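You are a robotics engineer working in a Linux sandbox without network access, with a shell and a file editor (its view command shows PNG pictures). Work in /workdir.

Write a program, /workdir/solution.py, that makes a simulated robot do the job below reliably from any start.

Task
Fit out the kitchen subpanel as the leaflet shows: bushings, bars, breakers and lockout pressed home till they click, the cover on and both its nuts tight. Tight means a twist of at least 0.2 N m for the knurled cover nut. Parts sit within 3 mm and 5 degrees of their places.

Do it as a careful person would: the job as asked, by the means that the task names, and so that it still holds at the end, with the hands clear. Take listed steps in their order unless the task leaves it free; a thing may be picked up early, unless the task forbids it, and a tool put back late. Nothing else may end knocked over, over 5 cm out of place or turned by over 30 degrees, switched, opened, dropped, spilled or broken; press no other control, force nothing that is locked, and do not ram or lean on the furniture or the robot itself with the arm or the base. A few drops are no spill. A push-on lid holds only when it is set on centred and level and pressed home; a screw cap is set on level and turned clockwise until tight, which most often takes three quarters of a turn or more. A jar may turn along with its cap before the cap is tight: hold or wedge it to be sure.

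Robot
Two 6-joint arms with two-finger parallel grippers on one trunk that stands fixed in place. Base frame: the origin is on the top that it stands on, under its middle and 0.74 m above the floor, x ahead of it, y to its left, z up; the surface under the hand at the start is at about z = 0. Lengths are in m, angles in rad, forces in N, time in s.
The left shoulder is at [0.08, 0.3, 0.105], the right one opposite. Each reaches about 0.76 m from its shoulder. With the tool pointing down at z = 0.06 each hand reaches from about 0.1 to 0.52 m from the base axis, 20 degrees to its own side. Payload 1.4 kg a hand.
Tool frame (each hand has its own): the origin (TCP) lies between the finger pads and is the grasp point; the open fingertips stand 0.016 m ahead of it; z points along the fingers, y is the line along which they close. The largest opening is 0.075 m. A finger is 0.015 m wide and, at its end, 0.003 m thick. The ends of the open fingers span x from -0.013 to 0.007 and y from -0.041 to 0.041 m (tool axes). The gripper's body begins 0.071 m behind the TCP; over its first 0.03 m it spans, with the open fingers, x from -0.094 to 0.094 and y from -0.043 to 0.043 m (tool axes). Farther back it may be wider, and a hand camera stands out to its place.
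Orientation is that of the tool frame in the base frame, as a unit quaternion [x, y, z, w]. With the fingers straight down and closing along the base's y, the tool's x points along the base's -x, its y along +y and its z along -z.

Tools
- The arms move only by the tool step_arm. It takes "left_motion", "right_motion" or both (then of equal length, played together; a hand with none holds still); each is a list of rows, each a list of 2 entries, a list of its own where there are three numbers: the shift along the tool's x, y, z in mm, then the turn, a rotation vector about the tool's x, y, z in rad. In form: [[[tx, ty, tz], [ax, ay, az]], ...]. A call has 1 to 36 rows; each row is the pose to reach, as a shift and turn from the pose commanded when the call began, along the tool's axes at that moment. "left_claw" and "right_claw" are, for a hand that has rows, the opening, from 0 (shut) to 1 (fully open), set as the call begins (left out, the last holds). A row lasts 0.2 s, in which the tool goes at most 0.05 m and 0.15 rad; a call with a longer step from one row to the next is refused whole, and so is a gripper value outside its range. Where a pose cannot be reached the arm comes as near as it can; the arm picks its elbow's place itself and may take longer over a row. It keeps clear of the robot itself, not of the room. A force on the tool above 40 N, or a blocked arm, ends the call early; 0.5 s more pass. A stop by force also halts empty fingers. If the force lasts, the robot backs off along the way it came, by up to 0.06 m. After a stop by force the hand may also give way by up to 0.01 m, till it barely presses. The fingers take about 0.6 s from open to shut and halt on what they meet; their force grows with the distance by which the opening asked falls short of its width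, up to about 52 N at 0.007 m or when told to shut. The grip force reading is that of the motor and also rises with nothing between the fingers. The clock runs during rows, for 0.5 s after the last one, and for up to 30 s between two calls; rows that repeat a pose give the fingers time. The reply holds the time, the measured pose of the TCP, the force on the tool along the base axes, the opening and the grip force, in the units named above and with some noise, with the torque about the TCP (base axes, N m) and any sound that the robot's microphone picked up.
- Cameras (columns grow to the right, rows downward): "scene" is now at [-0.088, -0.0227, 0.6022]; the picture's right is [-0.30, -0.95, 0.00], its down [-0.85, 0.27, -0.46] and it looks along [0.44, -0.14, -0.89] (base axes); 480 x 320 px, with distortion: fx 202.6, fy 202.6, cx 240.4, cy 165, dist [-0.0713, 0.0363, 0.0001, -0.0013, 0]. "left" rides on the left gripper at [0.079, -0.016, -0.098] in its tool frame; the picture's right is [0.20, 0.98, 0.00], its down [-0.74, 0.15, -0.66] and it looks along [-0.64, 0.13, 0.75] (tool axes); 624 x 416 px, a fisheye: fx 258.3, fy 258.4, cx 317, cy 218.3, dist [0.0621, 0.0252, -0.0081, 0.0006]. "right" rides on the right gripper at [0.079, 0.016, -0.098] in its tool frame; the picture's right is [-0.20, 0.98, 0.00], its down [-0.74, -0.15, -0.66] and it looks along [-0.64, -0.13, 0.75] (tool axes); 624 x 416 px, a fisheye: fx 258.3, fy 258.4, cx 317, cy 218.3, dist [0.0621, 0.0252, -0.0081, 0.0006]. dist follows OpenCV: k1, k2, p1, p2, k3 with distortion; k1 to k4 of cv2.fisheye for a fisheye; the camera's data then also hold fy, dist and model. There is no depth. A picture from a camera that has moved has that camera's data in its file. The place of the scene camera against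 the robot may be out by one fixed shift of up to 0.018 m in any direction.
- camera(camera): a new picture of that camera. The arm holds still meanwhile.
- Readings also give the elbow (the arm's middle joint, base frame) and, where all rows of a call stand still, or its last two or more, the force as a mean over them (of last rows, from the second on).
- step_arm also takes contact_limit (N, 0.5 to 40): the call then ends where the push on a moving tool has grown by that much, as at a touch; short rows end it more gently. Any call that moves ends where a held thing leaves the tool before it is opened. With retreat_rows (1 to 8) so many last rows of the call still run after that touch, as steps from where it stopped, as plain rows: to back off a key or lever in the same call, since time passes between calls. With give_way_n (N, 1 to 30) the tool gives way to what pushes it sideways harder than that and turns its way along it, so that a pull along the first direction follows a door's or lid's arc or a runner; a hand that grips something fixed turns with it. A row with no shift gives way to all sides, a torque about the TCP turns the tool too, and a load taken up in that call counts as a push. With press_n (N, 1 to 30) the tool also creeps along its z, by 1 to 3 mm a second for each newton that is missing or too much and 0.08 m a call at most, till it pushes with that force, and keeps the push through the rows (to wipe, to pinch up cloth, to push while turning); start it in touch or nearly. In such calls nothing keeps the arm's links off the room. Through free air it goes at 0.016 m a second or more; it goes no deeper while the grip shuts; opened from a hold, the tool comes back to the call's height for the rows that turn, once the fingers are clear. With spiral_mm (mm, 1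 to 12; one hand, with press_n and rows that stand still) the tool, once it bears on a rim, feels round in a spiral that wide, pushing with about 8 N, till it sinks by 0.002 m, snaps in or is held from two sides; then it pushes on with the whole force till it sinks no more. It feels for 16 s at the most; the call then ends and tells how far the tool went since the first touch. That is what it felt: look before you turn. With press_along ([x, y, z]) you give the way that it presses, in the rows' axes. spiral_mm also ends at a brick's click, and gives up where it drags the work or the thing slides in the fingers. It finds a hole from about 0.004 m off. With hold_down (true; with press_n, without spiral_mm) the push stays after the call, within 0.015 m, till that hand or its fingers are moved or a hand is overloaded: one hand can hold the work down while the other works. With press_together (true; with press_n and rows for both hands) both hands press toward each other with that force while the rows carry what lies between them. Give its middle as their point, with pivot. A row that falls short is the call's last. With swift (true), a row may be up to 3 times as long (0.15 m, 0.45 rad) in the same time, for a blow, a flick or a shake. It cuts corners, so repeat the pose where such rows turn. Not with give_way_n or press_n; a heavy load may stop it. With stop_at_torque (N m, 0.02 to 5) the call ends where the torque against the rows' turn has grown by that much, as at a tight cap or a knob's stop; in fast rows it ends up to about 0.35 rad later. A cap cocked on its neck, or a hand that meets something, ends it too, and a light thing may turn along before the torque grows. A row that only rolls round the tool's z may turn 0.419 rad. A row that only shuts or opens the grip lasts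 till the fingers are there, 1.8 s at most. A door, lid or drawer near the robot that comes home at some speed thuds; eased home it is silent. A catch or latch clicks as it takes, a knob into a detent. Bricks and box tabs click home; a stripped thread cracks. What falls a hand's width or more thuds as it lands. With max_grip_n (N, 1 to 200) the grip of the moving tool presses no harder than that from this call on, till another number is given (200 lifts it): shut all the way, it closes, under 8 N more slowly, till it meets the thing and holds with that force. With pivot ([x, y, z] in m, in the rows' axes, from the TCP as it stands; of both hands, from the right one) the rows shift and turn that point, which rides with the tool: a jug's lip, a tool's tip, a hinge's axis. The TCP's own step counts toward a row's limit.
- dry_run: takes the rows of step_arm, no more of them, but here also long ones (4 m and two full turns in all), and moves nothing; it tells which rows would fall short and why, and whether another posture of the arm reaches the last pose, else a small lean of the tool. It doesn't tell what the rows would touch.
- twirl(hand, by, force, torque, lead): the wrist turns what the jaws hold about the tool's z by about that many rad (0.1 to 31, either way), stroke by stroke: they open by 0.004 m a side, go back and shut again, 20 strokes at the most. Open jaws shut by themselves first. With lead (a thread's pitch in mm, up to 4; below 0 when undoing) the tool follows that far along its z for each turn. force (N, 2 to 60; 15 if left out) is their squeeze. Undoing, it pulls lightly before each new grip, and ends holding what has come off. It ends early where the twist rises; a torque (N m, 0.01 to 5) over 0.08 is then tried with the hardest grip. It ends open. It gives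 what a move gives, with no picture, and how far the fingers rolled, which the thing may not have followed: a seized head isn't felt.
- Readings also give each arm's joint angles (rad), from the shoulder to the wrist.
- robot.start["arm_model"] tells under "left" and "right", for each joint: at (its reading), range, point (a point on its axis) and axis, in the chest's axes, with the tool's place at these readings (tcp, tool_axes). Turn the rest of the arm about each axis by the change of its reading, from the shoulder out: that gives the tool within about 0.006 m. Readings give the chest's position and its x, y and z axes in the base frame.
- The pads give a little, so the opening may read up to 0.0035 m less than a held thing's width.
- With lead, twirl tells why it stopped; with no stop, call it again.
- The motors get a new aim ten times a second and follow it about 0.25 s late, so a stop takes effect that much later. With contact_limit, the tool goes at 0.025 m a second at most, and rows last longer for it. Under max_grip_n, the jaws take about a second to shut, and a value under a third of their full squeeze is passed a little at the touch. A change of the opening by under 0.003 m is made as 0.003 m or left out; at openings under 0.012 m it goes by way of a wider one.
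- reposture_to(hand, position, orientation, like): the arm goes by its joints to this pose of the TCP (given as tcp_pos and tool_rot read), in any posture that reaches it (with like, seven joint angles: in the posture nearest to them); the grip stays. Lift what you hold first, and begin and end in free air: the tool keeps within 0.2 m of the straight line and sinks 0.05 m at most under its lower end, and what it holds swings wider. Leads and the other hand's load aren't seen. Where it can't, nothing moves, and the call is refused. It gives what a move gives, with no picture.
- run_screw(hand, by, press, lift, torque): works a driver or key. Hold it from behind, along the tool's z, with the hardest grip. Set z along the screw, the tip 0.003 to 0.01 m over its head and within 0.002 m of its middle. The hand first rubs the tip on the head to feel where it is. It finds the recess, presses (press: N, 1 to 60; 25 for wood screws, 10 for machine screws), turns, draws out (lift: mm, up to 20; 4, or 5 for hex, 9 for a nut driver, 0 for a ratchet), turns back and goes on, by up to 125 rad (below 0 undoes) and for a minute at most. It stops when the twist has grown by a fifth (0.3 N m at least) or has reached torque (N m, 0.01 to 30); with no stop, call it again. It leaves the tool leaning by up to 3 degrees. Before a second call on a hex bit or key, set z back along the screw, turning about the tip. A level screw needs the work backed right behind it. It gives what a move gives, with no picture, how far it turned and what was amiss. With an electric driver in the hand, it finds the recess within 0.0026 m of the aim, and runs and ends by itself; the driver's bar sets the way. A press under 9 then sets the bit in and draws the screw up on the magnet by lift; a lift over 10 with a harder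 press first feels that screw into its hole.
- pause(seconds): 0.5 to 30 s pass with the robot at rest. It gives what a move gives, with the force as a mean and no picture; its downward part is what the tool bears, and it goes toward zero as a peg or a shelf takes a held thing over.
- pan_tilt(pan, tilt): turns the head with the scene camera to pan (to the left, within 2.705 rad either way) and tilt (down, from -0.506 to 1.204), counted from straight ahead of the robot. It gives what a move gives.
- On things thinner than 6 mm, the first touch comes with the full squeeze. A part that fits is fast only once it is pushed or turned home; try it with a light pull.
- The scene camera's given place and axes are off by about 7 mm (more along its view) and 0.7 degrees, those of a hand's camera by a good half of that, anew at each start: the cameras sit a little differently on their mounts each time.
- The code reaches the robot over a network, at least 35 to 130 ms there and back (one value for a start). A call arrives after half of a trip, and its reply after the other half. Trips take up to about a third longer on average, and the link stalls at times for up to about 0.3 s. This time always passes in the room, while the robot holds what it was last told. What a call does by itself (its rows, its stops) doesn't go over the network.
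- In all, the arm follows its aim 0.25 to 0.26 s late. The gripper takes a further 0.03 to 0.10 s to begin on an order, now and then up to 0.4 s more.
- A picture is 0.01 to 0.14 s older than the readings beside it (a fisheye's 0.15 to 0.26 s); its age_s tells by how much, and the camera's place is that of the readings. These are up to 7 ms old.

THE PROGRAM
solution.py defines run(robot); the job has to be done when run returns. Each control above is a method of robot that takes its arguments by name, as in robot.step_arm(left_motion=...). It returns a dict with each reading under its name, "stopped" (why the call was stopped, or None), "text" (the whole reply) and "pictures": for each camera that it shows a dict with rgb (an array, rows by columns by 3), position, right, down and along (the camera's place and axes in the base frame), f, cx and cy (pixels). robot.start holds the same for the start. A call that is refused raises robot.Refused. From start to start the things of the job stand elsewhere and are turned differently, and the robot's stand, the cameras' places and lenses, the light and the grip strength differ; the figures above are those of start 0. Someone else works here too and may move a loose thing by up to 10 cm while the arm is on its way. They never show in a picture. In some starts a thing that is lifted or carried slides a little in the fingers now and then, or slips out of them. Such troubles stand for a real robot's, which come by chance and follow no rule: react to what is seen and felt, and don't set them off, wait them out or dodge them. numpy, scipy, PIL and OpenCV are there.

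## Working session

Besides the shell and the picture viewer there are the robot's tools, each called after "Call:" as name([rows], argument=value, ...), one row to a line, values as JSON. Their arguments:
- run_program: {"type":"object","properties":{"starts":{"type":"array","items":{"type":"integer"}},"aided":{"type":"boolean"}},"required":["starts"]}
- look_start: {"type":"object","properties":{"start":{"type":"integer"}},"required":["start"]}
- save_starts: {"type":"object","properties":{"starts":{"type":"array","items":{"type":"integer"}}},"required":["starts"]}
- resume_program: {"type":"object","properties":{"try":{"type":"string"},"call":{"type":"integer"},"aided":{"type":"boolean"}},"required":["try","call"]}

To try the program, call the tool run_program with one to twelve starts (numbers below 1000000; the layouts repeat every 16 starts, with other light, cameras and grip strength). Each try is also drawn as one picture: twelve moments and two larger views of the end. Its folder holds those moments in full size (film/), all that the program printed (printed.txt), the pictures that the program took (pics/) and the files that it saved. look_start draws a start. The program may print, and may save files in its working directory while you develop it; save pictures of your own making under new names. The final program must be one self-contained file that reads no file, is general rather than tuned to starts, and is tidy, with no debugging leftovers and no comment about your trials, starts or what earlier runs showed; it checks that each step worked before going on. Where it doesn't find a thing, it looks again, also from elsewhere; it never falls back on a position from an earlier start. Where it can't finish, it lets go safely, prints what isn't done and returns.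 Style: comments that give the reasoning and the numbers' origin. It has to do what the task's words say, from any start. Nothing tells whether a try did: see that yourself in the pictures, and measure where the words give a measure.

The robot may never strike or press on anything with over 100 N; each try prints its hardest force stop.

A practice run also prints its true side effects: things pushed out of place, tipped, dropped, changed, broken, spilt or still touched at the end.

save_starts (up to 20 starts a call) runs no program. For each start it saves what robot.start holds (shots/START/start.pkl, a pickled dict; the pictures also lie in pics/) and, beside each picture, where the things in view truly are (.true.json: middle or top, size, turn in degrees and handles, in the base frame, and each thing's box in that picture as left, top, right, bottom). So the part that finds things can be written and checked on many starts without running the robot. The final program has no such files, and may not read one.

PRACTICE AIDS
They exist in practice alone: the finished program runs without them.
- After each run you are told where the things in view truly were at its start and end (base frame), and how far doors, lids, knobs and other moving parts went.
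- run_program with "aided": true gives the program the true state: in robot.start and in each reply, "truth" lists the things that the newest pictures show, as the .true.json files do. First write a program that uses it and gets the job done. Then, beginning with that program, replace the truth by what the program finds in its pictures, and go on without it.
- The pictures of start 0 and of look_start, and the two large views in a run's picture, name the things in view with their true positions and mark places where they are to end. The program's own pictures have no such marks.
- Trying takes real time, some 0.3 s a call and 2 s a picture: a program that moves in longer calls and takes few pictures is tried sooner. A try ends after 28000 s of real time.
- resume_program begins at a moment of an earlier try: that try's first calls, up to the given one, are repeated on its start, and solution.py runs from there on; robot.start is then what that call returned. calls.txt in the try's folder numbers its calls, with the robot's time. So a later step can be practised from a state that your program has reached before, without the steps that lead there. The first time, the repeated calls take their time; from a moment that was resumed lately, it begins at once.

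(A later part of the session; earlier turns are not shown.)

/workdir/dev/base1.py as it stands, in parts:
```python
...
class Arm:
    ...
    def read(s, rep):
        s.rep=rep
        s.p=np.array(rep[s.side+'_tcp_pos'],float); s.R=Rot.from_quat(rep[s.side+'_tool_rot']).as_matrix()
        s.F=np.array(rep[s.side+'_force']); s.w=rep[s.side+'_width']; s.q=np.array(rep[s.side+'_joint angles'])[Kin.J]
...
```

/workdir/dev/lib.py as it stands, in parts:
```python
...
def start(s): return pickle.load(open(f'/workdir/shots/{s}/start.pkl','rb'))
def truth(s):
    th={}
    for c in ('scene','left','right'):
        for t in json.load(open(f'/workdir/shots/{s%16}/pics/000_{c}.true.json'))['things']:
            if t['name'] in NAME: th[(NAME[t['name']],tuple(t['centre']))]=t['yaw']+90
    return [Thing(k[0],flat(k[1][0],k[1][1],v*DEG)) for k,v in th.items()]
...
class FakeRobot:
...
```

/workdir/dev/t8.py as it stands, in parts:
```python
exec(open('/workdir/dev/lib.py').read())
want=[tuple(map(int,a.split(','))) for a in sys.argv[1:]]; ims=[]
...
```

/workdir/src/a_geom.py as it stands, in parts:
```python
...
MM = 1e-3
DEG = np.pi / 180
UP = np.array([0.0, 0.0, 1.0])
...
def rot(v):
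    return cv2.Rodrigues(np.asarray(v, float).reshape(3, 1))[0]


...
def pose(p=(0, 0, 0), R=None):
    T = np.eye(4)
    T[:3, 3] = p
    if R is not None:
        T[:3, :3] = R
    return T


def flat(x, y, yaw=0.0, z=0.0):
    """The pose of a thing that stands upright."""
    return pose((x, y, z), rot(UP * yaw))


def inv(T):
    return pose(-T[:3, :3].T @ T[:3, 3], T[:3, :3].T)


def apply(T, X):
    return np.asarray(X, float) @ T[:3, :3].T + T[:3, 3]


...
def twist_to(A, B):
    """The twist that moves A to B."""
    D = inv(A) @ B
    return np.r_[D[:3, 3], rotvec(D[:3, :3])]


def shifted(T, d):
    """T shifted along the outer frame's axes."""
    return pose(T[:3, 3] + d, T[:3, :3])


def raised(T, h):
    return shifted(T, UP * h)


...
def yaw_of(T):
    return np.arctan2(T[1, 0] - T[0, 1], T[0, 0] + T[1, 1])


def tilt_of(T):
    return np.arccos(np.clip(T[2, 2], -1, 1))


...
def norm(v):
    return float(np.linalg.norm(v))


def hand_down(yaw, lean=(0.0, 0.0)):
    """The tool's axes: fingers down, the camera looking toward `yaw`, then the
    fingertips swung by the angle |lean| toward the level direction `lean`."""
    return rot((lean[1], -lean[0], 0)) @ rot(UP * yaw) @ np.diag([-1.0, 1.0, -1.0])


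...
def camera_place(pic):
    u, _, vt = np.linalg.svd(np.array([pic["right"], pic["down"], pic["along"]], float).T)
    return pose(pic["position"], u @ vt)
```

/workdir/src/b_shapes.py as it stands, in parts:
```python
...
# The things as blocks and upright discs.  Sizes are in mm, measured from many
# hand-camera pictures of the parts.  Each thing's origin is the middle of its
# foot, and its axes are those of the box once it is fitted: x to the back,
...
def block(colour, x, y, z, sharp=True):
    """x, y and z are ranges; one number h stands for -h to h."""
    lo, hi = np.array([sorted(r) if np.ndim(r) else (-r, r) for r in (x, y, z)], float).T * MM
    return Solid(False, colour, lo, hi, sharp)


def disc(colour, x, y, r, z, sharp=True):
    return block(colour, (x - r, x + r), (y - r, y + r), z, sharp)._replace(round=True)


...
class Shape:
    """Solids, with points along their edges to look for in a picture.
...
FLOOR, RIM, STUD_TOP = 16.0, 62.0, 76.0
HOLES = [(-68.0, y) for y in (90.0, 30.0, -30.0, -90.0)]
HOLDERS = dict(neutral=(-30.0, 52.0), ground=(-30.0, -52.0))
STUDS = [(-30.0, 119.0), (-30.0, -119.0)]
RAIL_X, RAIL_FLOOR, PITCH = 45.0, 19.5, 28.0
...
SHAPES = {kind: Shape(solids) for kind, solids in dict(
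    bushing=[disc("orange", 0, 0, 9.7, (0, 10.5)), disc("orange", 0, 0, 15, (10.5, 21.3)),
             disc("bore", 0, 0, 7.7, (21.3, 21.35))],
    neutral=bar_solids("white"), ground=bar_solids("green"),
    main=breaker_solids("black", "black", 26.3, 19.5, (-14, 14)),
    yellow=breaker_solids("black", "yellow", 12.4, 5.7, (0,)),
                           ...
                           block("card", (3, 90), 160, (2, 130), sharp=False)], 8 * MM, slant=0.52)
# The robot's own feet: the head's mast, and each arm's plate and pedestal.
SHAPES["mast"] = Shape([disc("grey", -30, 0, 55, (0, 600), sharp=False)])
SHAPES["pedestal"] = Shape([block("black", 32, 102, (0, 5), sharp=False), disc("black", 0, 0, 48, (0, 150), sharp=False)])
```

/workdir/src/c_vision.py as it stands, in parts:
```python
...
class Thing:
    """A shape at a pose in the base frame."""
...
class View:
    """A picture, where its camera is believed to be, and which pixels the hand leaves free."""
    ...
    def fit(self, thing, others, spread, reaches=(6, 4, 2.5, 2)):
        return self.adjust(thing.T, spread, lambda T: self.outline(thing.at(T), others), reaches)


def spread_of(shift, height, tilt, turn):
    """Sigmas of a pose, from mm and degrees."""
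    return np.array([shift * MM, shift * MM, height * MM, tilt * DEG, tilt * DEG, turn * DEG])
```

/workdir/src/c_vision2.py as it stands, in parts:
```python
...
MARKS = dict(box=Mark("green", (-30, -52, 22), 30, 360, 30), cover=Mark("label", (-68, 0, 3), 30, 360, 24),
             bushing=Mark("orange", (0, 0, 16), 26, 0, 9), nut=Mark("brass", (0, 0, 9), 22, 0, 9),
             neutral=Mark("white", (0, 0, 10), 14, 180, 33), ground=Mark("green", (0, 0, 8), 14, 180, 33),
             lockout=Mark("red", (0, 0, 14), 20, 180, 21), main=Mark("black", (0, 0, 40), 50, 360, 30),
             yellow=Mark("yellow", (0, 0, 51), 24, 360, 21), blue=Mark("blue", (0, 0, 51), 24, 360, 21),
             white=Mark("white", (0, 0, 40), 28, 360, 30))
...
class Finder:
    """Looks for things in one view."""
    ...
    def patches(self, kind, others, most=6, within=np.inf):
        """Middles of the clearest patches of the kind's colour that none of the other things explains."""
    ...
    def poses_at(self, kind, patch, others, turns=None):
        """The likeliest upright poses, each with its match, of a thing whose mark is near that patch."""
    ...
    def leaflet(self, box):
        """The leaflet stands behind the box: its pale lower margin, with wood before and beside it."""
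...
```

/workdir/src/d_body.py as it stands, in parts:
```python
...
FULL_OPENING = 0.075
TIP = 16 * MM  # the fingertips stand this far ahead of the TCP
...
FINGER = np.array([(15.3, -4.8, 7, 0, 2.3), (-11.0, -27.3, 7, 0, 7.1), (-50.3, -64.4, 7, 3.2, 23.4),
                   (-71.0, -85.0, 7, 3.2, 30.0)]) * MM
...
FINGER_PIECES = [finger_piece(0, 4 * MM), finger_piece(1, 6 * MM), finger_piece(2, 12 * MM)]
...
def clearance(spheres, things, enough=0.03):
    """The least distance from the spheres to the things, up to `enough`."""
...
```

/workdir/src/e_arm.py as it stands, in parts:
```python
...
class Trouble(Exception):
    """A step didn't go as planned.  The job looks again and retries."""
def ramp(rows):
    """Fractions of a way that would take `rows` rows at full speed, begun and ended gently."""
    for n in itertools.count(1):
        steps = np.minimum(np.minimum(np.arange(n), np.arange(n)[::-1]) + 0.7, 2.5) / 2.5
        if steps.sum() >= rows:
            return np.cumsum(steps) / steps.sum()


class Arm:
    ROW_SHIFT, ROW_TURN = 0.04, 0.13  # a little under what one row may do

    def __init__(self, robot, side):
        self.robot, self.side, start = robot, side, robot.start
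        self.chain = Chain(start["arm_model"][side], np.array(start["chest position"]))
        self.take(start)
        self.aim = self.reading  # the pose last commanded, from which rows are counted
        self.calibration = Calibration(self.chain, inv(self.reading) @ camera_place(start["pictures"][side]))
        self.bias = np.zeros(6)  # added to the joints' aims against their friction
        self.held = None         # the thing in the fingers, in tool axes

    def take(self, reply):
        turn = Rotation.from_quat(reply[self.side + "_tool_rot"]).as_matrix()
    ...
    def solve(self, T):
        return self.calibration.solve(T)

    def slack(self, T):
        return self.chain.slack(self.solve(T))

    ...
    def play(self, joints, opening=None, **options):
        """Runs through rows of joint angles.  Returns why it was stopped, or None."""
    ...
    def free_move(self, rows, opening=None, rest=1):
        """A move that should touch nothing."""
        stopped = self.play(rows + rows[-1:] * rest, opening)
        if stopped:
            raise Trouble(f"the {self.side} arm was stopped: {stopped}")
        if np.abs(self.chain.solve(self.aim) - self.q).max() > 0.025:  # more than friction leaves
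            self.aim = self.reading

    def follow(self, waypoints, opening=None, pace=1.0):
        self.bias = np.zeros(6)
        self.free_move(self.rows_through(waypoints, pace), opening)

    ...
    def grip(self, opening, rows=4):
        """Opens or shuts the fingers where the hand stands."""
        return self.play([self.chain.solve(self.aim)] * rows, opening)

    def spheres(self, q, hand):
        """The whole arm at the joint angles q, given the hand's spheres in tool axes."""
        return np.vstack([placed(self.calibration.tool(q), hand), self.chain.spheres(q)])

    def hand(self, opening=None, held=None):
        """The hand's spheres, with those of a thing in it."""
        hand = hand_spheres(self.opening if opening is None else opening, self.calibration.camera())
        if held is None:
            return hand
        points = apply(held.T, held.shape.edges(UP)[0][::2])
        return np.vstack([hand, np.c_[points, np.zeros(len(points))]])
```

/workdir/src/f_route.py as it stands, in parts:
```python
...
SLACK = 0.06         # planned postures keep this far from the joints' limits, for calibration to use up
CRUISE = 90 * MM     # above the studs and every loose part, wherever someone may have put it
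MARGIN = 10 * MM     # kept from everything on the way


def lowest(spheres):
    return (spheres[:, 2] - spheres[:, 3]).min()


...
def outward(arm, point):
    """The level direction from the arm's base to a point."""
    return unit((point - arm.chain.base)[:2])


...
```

View /workdir/tmp/a.png

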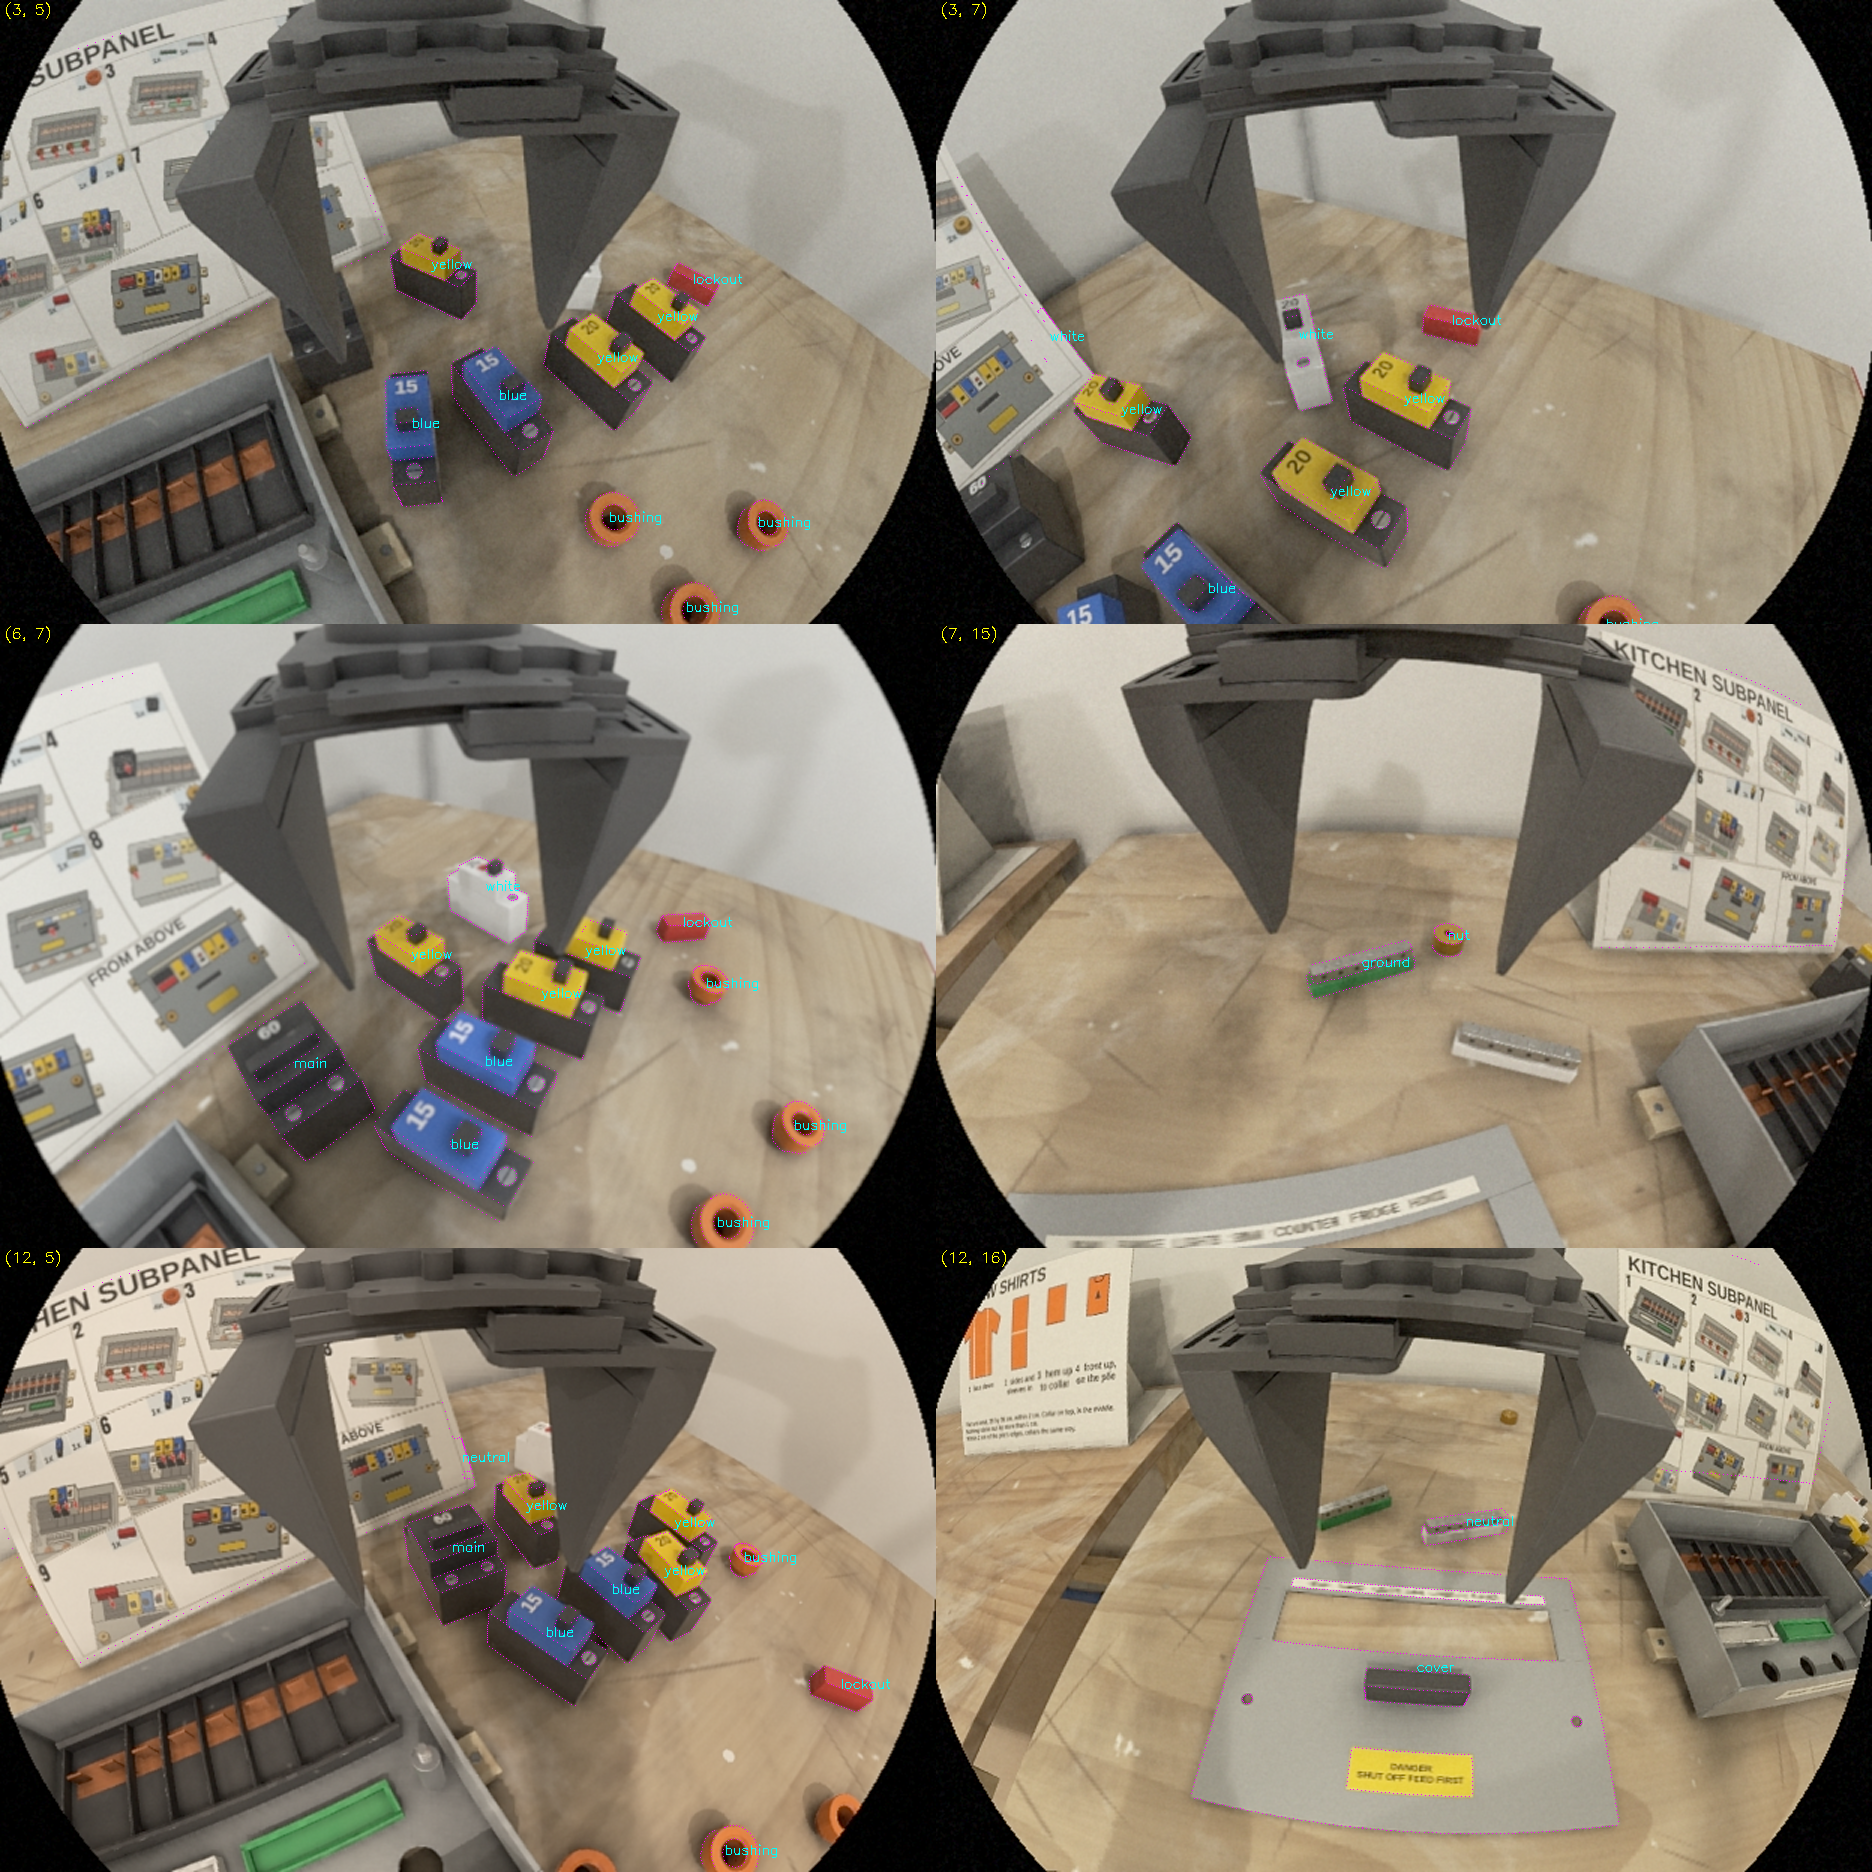

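```bash
cd /workdir && cat dev/e4.py; cut -c1-260 runs/006_start0/printed.txt | head -90
```

```text
def run(robot):
    A=Arm(robot,'right'); L=Arm(robot,'left'); A.verbose=L.verbose=False
    A.go([0.25,-0.45,0.16],DOWN)
    A.go([0.36,-0.2,0.14],DOWN)
    for c in (1,0.7,0.4,0.15,0):
        A.go(A.cp,A.cR,claw=c,hold=4); A.pic('claw')
    A.go([0.42,-0.25,0.3],ry(-1.0)@DOWN)
    L.go([0.42,0.25,0.3],ry(-1.0)@DOWN)
    for c in (0,0.15,0.4,0.7,1):
        A.go(A.cp,A.cR,claw=c,hold=4); A.pic('claw')
        L.go(L.cp,L.cR,claw=c,hold=4); L.pic('claw')
    # the left camera looks at the right gripper
    A.go([0.36,-0.05,0.15],DOWN,claw=0.5)
    for p,yaw,tl in (([0.40,0.14,0.2],-1.57,1.2),([0.33,0.14,0.2],-1.3,1.2)):
        L.go(p,rz(yaw)@ry(-tl)@DOWN); L.pic('side')
    for yaw in (-0.5,-1.0,0.6,1.2,1.57,2.2):
        A.go([0.36,-0.05,0.15 if abs(yaw)<1.3 else 0.13],rz(yaw)@DOWN); L.pic('side')
    L.go([0.4,0.3,0.13],DOWN)
    A.go([0.33,-0.2,0.13],DOWN)
    rng=np.random.default_rng(0)
    q0=A.K.ik(A.cp,A.cR,A.q)[0]; q=q0.copy()
    print('walk',len(MOV))
    for k in range(50):
        q=q0+0.7*(q-q0)+rng.normal(size=6)*np.array([0.005,0.005,0.005,0.008,0.008,0.008])*(1 if k%5 else 3)
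        A.go(*A.K.fk(q),hold=3 if k<30 else 0)
    A.go([0.3,-0.15,0.13],DOWN,claw=0)
    A.go([0.17,-0.08,0.10],DOWN)
    A.go([0.17,-0.08,0.03],DOWN,hold=3)
    print('press',len(MOV)); A.verbose=True
    for z in (0.02,0.015,0.01,0.005,0,-0.01,-0.02,-0.03,-0.02,0,0.02,0.03):
        A.go([0.17,-0.08,z],DOWN,hold=3,step=0.005)
        if z==-0.03: A.pic('press')
    A.go([0.17,-0.08,0.02],DOWN,hold=3)
    A.go(A.cp,A.cR,hold=25,press_n=20)
    A.go(A.cp,A.cR,hold=3)
    A.go(A.cp+[0,0,0.03],A.cR,hold=3)
    A.go(A.cp+[0,0,-0.05],A.cR,hold=3,contact_limit=6)
    A.go(A.cp,A.cR,hold=3)
    A.go(A.cp+[0,0,0.05],A.cR,hold=3)
    save()
UNREACHABLE [ 0.36 -0.05  0.15] -0.11682322684594171
UNREACHABLE [ 0.36 -0.05  0.15] -0.053179108913544715
UNREACHABLE [ 0.36 -0.05  0.15] 0.004860753706219967
UNREACHABLE [ 0.36 -0.05  0.15] -0.16475469140574894
UNREACHABLE [ 0.36 -0.05  0.15] -0.1376533034302363
walk 25
press 78
right cmd [ 0.17 -0.08  0.02] err [-1.2 -0.3  1. ] rot [0.23 0.46 0.46] F [-0.1  0.5  5. ] w 0.0 stop None t 129.6 ["right joints allow a turn about the tool's z of: [1.047, -3.316]"]
right cmd [ 0.17  -0.08   0.015] err [-0.6 -0.9  4.7] rot [0.11 0.23 0.34] F [-1.9  2.7 19. ] w 0.0 stop None t 131.3 ["right joints allow a turn about the tool's z of: [1.047, -3.316]"]
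right cmd [ 0.17 -0.08  0.01] err [-1.8 -2.8  5.9] rot [-0.46  0.23  0.34] F [-3.9  2.  24.6] w 0.0 stop None t 132.8 ["right joints allow a turn about the tool's z of: [1.047, -3.316]"]
right cmd [ 0.17  -0.08   0.005] err [-2.  -3.8  9.3] rot [-0.8   0.    0.34] F [-4.4  1.4 36. ] w 0.0 stop None t 134.2 ["right joints allow a turn about the tool's z of: [1.047, -3.316]"]
right cmd [ 0.17 -0.08  0.  ] err [-1.4 -4.6 18.1] rot [-1.03 -0.57  0.23] F [-2.1 -1.2 17.3] w 0.0 stop stopped in row 2 (right hand): the force on the tool passed its limit at 48 N (the readings are from after the stop); the commanded pose is now the measure
right cmd [ 0.17 -0.08 -0.01] err [-2.7 -6.7 27.8] rot [-1.72 -0.46  0.23] F [-4.3 -4.3 18.4] w 0.0 stop stopped in row 4 (right hand): the force on the tool passed its limit at 58 N (the readings are from after the stop); the commanded pose is now the measure
right cmd [ 0.17 -0.08 -0.02] err [-4.1 -8.6 37.9] rot [-2.06  0.    0.46] F [-2.4 -4.1 19.3] w 0.0 stop stopped in row 4 (right hand): the force on the tool passed its limit at 60 N (the readings are from after the stop); the commanded pose is now the measure
right cmd [ 0.17 -0.08 -0.03] err [ -5.2 -10.2  47.7] rot [-2.41  0.    0.46] F [-2.8 -4.5 16.8] w 0.0 stop stopped in row 4 (right hand): the force on the tool passed its limit at 50 N (the readings are from after the stop); the commanded pose is now the meas
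right cmd [ 0.17 -0.08 -0.02] err [ -6.2 -12.6  37.6] rot [-2.98  0.    0.57] F [-5.2 -4.7 17.9] w 0.0 stop stopped in row 4 (right hand): the force on the tool passed its limit at 55 N (the readings are from after the stop); the commanded pose is now the meas
right cmd [ 0.17 -0.08 -0.  ] err [ -7.5 -14.2  17.9] rot [-3.21  0.57  0.57] F [-2.8 -2.3 17.4] w 0.0 stop stopped in row 5 (right hand): the force on the tool passed its limit at 46 N (the readings are from after the stop); the commanded pose is now the meas
right cmd [ 0.17 -0.08  0.02] err [ -8.4 -12.6   0.1] rot [-3.33  1.95  0.  ] F [-5.8 -6.7 13.5] w 0.0 stop None t 144.5 ["right joints allow a turn about the tool's z of: [1.047, -3.316]", 'stops so far: 6, the hardest at 60 N']
right cmd [ 0.17 -0.08  0.03] err [-0.8 -1.5 -6.2] rot [-0.69  0.34 -0.11] F [ 0.3  1.3 -1.7] w 0.0 stop None t 146.3 ["right joints allow a turn about the tool's z of: [1.047, -3.316]", 'stops so far: 6, the hardest at 60 N']
right cmd [ 0.17 -0.08  0.02] err [-0.4 -0.7 -0.7] rot [-0.46  0.   -0.11] F [-1.8 -2.4 14.8] w 0.0 stop None t 147.8 ["right joints allow a turn about the tool's z of: [1.047, -3.316]", 'stops so far: 6, the hardest at 60 N']
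right cmd [ 0.17 -0.08  0.02] err [-0.2 -1.1 -1.3] rot [-0.57 -0.34 -0.23] F [-2.2 -0.4 19.9] w 0.0 stop None t 153.6 ["right joints allow a turn about the tool's z of: [1.047, -3.316]", 'stops so far: 6, the hardest at 60 N']
right cmd [ 0.17 -0.08  0.02] err [-0.2 -1.1 -1.3] rot [-0.57 -0.34 -0.23] F [-1.4  0.1 19.9] w 0.0 stop None t 155.1 ["right joints allow a turn about the tool's z of: [1.047, -3.316]", 'stops so far: 6, the hardest at 60 N']
right cmd [ 0.17 -0.08  0.05] err [ 0.9  0.1 -7.8] rot [-0.46  0.   -0.34] F [-0.2  1.  -1.7] w 0.0 stop None t 156.7 ["right joints allow a turn about the tool's z of: [1.047, -3.316]", 'stops so far: 6, the hardest at 60 N']
right cmd [ 0.17 -0.08 -0.  ] err [ 0.3 -0.5 21. ] rot [-0.34  0.11 -0.34] F [-2.4 -3.2 -1. ] w 0.0 stop stopped in row 2 (right hand): the force on the tool changed by as much as was asked; the commanded pose now lies on the row's line, as far along as the to
right cmd [ 0.1703 -0.0805  0.021 ] err [-0.1  0.3  0.1] rot [0.   0.   0.11] F [-2.3 -3.6 -1. ] w 0.0 stop None t 160.2 ["right joints allow a turn about the tool's z of: [1.047, -3.316]", 'stops so far: 6, the hardest at 60 N']
right cmd [ 0.1703 -0.0805  0.071 ] err [ 0.7  0.4 -2.2] rot [0. 0. 0.] F [ 0.4 -0.1 -1.9] w 0.0 stop None t 161.9 ["right joints allow a turn about the tool's z of: [1.047, -3.316]", 'stops so far: 6, the hardest at 60 N']
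```

```bash
cd /workdir && python - <<'EOF'
p='src/e_arm.py'; s=open(p).read()
s=s.replace('''    ROW_SHIFT, ROW_TURN = 0.04, 0.13  # a little under what one row may do
''','''    ROW_SHIFT, ROW_TURN = 0.04, 0.13  # a little under what one row may do
    STIFFNESS = 3500.0                # N/m, as measured by pressing on the bench
''')
s=s.replace('''        self.held = None         # the thing in the fingers, in tool axes
''','''        self.held = None         # the thing in the fingers, in tool axes
        self.aim_guessed = False
''')
s=s.replace('''        if np.abs(self.chain.solve(self.aim) - self.q).max() > 0.025:  # more than friction leaves
            self.aim = self.reading
''','''        if np.abs(self.chain.solve(self.aim) - self.q).max() > 0.025:  # more than friction leaves
            self.aim = self.reading
        elif self.aim_guessed:
            self.aim = pose(self.reading[:3, 3], self.aim[:3, :3])
        self.aim_guessed = False
''')
s=s.replace('''    def spheres(self, q, hand):''','''    def press(self, down, force, seconds, **options):
        """Creeps along `down` till it pushes with that force.  Returns what was heard and told."""
        along = list(self.T[:3, :3].T @ down)
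        if not self.play([self.chain.solve(self.aim)] * int(seconds / 0.2), press_n=force, press_along=along, **options):
            # The creep stays in the commanded pose, by an amount that isn't told.
            down = self.aim[:3, :3] @ along
            sunk = (self.reading[:3, 3] - self.aim[:3, 3]) @ down + max(0, -self.force @ down) / self.STIFFNESS
            self.aim, self.aim_guessed = shifted(self.aim, down * sunk), True
        return self.reply["text"]

    def let_go(self, opening):
        """Takes off most of the push, but never so much as to pull, and opens."""
        self.held = None
        self.play([self.chain.solve(raised(self.aim, max(0, self.force[2] - 8) / self.STIFFNESS))] * 5, opening)

    def spheres(self, q, hand):''')
open(p,'w').write(s)

p='src/f_route.py'; s=open(p).read()
s+='''

def above(arm, T, height, pivot=TIPS):
    """Joint angles with the tool that much above T.  The wrist can't hold it upright high up or
    far out, so it is leaned outward about `pivot` (tool axes) as far as need be."""
    point = apply(T, pivot) + UP * height
    out = outward(arm, point)
    for lean in np.arange(0, 1, 0.015):
        R = rot(lean * np.array([out[1], -out[0], 0])) @ T[:3, :3]
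        q = arm.solve(pose(point - R @ pivot, R))
        if arm.chain.slack(q) > SLACK / 2:
            return q
    return None


def climb(arm, T, start, end, pivot=TIPS, pace=0.5):
    """Rows that take the pivot straight up or down, from one height above T to another."""
    ends = [above(arm, T, height, pivot) for height in (start, end)]
    if ends[0] is None or ends[1] is None:
        raise Trouble("the way up or down is out of reach")
    rows = max(abs(end - start) / arm.ROW_SHIFT / pace, 2 * abs((ends[1] - ends[0])[1:4].sum()) / arm.ROW_TURN)
    return [above(arm, T, start + f * (end - start), pivot) + arm.bias for f in ramp(rows)]
'''
s=s.replace('''MARGIN = 10 * MM     # kept from everything on the way
''','''MARGIN = 10 * MM     # kept from everything on the way
TIPS = UP * TIP      # between the fingertips, in tool axes
''')
open(p,'w').write(s)
p='src/b_shapes.py'; s=open(p).read()
s=s.replace('''SHAPES["pedestal"] = Shape([block("black", 32, 102, (0, 5), sharp=False), disc("black", 0, 0, 48, (0, 150), sharp=False)])
''','''SHAPES["pedestal"] = Shape([block("black", 32, 102, (0, 5), sharp=False), disc("black", 0, 0, 48, (0, 150), sharp=False)])
# The room that a parked arm takes, from its base along its swing.
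SHAPES["parked arm"] = Shape([block("black", (-60, 300), 65, (120, 480), sharp=False)])
''')
open(p,'w').write(s)
EOF
cat > src/g_grasp.py <<'EOF'


# ----------------------------------------------------------------------------
# The job, and how each part can be held.
# ----------------------------------------------------------------------------

# A part's place in the box, and the heights above it at which the hand stops to look and correct:
# the last is 4 to 5 mm over the first thing that the part can touch.
Step = namedtuple("Step", "kind seat stops")


def step(kind, x, y, z, *stops):
    return Step(kind, flat(x * MM, y * MM, 0, z * MM), [stop * MM for stop in stops])


# The leaflet's pictures 2 to 9, in their order.  Breakers go from left to right, screws to the front.
STEPS = [step("bushing", x, y, FLOOR - 10.5, 16) for x, y in HOLES]
STEPS += [step(kind, x, y, 17, 14) for kind, (x, y) in HOLDERS.items()]
STEPS += [step("main", RAIL_X, 3 * PITCH, RAIL_FLOOR, 50, 16)]
STEPS += [step(kind, RAIL_X, (1.5 - k) * PITCH, RAIL_FLOOR, 62, 16)
          for k, kind in enumerate(("yellow", "blue", "white", "yellow", "yellow", "blue"))]
STEPS += [step("cover", 0, 0, RIM, 34, 18)]
STEPS += [step("nut", x, y, RIM + 3, 16) for x, y in STUDS]
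STEPS += [step("lockout", RAIL_X - 10, 3 * PITCH, RAIL_FLOOR + 56, 17)]

# Where along the part's x the pads bear and between which heights (mm), its width there, the ways
# the hand may face (degrees against the part), and a cost that ranks the grips.
Grip = namedtuple("Grip", "x low top width yaws cost")
ACROSS_Y, ACROSS_X, ANY_WAY = (0, 180), (90, -90), range(-180, 180, 15)
# Seated breakers are 3 mm apart, too little for a finger, so they go in by the handle or by their ends.
NARROW_BREAKER = [Grip(-10, 57.5, 67, 11.4, ACROSS_Y, 0), Grip(0, 43, 56, 46, ACROSS_X, 0.3), Grip(0, 43, 56, 24.8, ACROSS_Y, 0.3)]
BAR = [Grip(0, 13.8, 21.6, 10.4, ACROSS_X, 0)]
GRIPS = dict(bushing=[Grip(0, 12.5, 21.3, 30, ANY_WAY, 0)], nut=[Grip(0, 3.5, 13.7, 25.8, ANY_WAY, 0)],
             neutral=BAR, ground=BAR, yellow=NARROW_BREAKER, blue=NARROW_BREAKER, white=NARROW_BREAKER,
             main=[Grip(0, 43, 56, 52.6, ACROSS_Y, 0), Grip(-10, 57.5, 67, 39, ACROSS_Y, 0.2), Grip(0, 43, 56, 46, ACROSS_X, 0.3)],
             cover=[Grip(-13.1, 10, 30, 13.2, ACROSS_X, 0)],
             lockout=[Grip(0, 7, 20, 16, ACROSS_X, 0), Grip(0, 7, 20, 46.8, ACROSS_Y, 0.2)])
PAD = FINGER_PIECES[0][FINGER_PIECES[0][:, 1] == 0] + (0, 0, TIP - FINGER[0, 0])
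PLAY, RELEASE = 8 * MM, 3 * MM  # each finger's distance from the part, before the grasp and after letting go

# hold: the tool in the part's axes once it is gripped; reach: the same while the part still stands.
Grasp = namedtuple("Grasp", "grip hold reach cost")


def grasp_of(grip, yaw, lean, side):
    """Leaning about the line of closing lasts till the part is set down.  Leaning sideways
    lasts only till the pads shut and turn the part square to them."""
    R = hand_down(0, (lean, 0))
    pad = PAD @ R.T
    pad[:, 2] += grip.low * MM - pad[:, 2].min()
    bearing = pad[pad[:, 2] <= grip.top * MM].mean(0)
    tool = pose((-bearing[0], 0, grip.low * MM - (PAD @ R.T)[:, 2].min()), R)
    middle = pose(UP * bearing[2])
    tipped = raised(middle @ pose(R=rot((side, 0, 0))) @ inv(middle), 0.4 * abs(side) * grip.width * MM)
    facing = flat(grip.x * MM, 0, yaw)
    return Grasp(grip, facing @ tool, facing @ tipped @ tool, grip.cost + abs(lean) + 3 * abs(side))


GRASPS = {kind: sorted((grasp_of(grip, yaw * DEG, lean, side) for grip in grips for yaw in grip.yaws
                        for lean in (0, 0.1, 0.2, 0.3, 0.4, 0.5, 0.6, 0.7, 0.78, -0.15, -0.3, -0.45)
                        for side in ((0,) if grip.yaws is ANY_WAY else (0, 0.1, -0.1, 0.2, -0.2, 0.3, -0.3))),
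                       key=lambda grasp: grasp.cost) for kind, grips in GRIPS.items()}


def opening_for(grip, play):
    return min(grip.width * MM + 2 * play, FULL_OPENING)


def awkwardness(arm, T, opening, things, spare=0.0):
    """A cost for having the hand at T and just above it; infinite if it doesn't reach or fit."""
    q = arm.solve(T)
    if min(arm.chain.slack(q), arm.slack(raised(T, spare))) < SLACK:
        return np.inf
    spheres = arm.spheres(q, arm.hand(opening))
    gap = min(clearance(spheres, things, 8 * MM), lowest(spheres[spheres[:, 3] > 0]))
    return np.inf if gap < 1.5 * MM else 0.5 * (1 - gap / (8 * MM)) + 0.1 * abs(q[5])


def same_places(kind, T):
    """The poses that a part may have at the place T."""
    period = MARKS[kind].period or 15
    return [T @ flat(0, 0, yaw * DEG) for yaw in range(0, 360, period)]


def best_place(arm, kind, hold, grip, places, things, spare):
    """The handiest of the places for a part held that way: a cost and the place."""
    return min(((awkwardness(arm, T @ hold, opening_for(grip, RELEASE), things, spare), T) for T in places),
               key=lambda option: option[0])


def best_grasp(arm, part, others, then=lambda grasp: 0.0):
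    """The cheapest grasp of a part, or None.  `then` tells the cost of what is to follow it."""
    best = None
    for grasp in GRASPS[part.kind]:
        if best and grasp.cost > best.cost:
            break
        cost = grasp.cost + awkwardness(arm, part.T @ grasp.reach, opening_for(grasp.grip, PLAY), others, 5 * MM)
        if cost < (best.cost if best else np.inf) and (cost := cost + then(grasp)) < (best.cost if best else np.inf):
            best = grasp._replace(cost=cost)
    return best
EOF
cat > dev/t9.py <<'EOF'
exec(open('/workdir/dev/lib.py').read())
import functools
for s in range(16):
    st=start(s); arms={k:Arm(FakeRobot(st),k) for k in ('left','right')}; R=arms['right']
    p=st['pictures']['scene']; v=View(p,camera_place(p)); F=Finder(v)
    sc,T=max((c for patch in F.patches('box',[],3) for c in F.poses_at('box',patch,[],np.arange(-36,37,6)*DEG)),key=lambda c:c[0])
    T=v.fit(Thing('box',T),[],spread_of(15,2,0.7,5),(4,3,2,2)).T; box=Thing('box',flat(*T[:2,3],yaw_of(T)))
    leaf=Thing('leaflet',F.leaflet(box)[1]); fixed=[box,leaf,Thing('mast',np.eye(4))]+[Thing('pedestal',pose(a.chain.base)) for a in arms.values()]
    loose=truth(s); out=[]; t0=time.time()
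    for stp in STEPS[:-1]:
        c=[]
        memo={}
        def then(g):
            key=(g.hold.round(5).tobytes() if MARKS[stp.kind].period else round(g.cost,3)*np.sign(g.hold[2,0]))
            if key not in memo: memo[key]=best_place(R,stp.kind,g.hold,g.grip,same_places(stp.kind,box.T@stp.seat),fixed,stp.stops[-1])[0]
            return memo[key] if stp.kind!='nut' or g.cost==0 else np.inf
        parts=[t for t in loose if t.kind==stp.kind]
        if not parts: out.append('?'); continue
        for part in parts:
            g=best_grasp(R,part,fixed+[t for t in loose if t is not part],then)
            if g: c.append((g.cost,g,part))
        if c:
            _,g,part=min(c,key=lambda a:a[0]); out.append(f"{stp.kind[:3]}{GRIPS[stp.kind].index(g.grip)}:{tilt_of(g.hold@np.diag([1,-1,-1,1])):.1f}/{norm(twist_to(g.hold,g.reach)[3:]):.1f}".replace('0.0/0.0','').replace('0.','.'))
        else:
            part=parts[0]; gs=[best_grasp(a,part,fixed+[t for t in loose if t is not part]) for a in arms.values()]
            out.append(f"[{stp.kind[:3]} "+' '.join(f"{tilt_of(g.hold@np.diag([1,-1,-1,1])):.1f}/{norm(twist_to(g.hold,g.reach)[3:]):.1f}".replace('0.','.') if g else '-' for g in gs)+(f" r={min(norm((part.T[:3,3]-a.chain.base)) for a in arms.values()):.3f}" if not any(gs) else '')+']')
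        loose.remove(part); fixed.append(Thing(stp.kind,box.T@stp.seat))
    print(s,' '.join(out),round(time.time()-t0))
EOF
python dev/t9.py
```

```text
0 bus0: bus0: bus0: bus0: neu0:.6/.0 [gro .2/.1 -] mai0: yel0: blu0: whi0:.2/.0 yel0: yel0:.1/.0 blu0: cov0:.3/.0 [nut .7/.0 -] [nut .7/.0 -] 4
1 bus0: bus0: bus0: bus0:.2/.0 neu0:.6/.1 [gro .2/.0 -] mai0: yel0: blu0: whi0:.2/.0 yel0: yel0: blu0: cov0:.3/.0 [nut .6/.0 .7/.0] [nut .4/.0 -] 4
2 bus0: bus0: bus0: bus0:.3/.0 neu0:.6/.0 gro0:.6/.1 mai0: yel0: blu0: whi0:.2/.0 yel0: yel0:.2/.0 blu0: cov0:.3/.0 [nut - .1/.0] [nut .4/.0 -] 5
3 bus0: bus0: bus0: bus0: neu0:.1/.0 gro0:.8/.2 mai0: yel0: blu0: whi0:.1/.0 yel0: yel0:.1/.0 blu0: cov0:.2/.0 [nut .4/.0 .7/.0] [nut - - r=0.659] 4
4 bus0: bus0: bus0: [bus - - r=0.211] neu0:.6/.1 gro0:.8/.1 mai0: yel0: blu0: whi0:.1/.0 yel0: yel0: blu0: cov0:.4/.0 [nut .6/.0 .8/.0] [nut - - r=0.673] 5
5 bus0: bus0: bus0: bus0: neu0:.0/.3 [gro .2/.0 -] mai0: yel0: blu0: whi0:.5/.0 yel0: yel0:.1/.0 blu0: cov0:.3/.0 [nut .0/.0 .5/.0] [nut - - r=0.663] 4
6 bus0: bus0: bus0: bus0: neu0:.2/.1 gro0:.3/.0 mai0: yel0: blu0: whi0:.6/.0 yel0:.1/.0 yel0:.2/.0 blu0: cov0: nut0: [nut .7/.0 .6/.0] 4
7 bus0: bus0: bus0: bus0: neu0:.3/.0 [gro .3/.0 -] mai0: yel0: blu0: whi0:.3/.0 yel0: yel0:.1/.0 blu0: cov0:.3/.0 [nut .7/.0 .8/.0] [nut .5/.0 .7/.0] 5
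8 bus0: bus0: bus0: bus0:.3/.0 neu0:.7/.0 gro0:.7/.0 mai0: yel0: blu0: whi0:.2/.0 yel0: yel0:.3/.0 blu0: cov0:.3/.0 nut0: [nut .5/.0 -] 4
9 bus0: bus0: bus0: bus0:.1/.0 neu0: gro0:.8/.2 mai0: yel0: blu0: whi0:.1/.0 yel0: yel0: blu0: cov0:.3/.0 [nut .5/.0 .6/.0] [nut .6/.0 .8/.0] 4
10 bus0: bus0: bus0: bus0:.2/.0 neu0:.2/.1 gro0:.8/.2 mai0: yel0: blu0: whi0:.1/.0 yel0: yel0: blu0: cov0:.4/.0 nut0: [nut .0/.0 -] 4
11 bus0: bus0: bus0: bus0: neu0:.2/.0 [gro .0/.0 -] mai0: yel0: blu0: whi0:.1/.0 yel0: yel0: blu0: cov0:.4/.0 [nut .7/.0 .7/.0] [nut .4/.0 .7/.0] 4
12 bus0: bus0: bus0: bus0: neu0:.3/.0 [gro .0/.0 -] mai0: yel0: blu0: whi0:.5/.0 yel0: yel0: blu0: cov0:.2/.0 nut0: [nut - - r=0.678] 4
13 bus0: bus0: bus0: bus0: neu0:.4/.3 gro0:.8/.1 mai0: yel0: blu0: whi0:.5/.0 yel0: yel0:.2/.0 blu0: cov0:.2/.0 [nut .0/.0 .4/.0] [nut .7/.0 -] 4
14 bus0: bus0: bus0: bus0: neu0:.6/.0 gro0:.8/.3 mai0: yel0: blu0: whi0:.2/.0 yel0: yel0: blu0: cov0:.4/.0 [nut - - r=0.627] [nut .4/.0 .5/.0] 4
15 bus0: bus0: bus0: bus0: neu0:.5/.0 gro0:.6/.0 mai0: yel0: blu0: whi0:.4/.0 yel0: yel0:.1/.0 blu0: cov0:.3/.0 [nut - .2/.0] [nut .6/.0 .8/.0] 4
```

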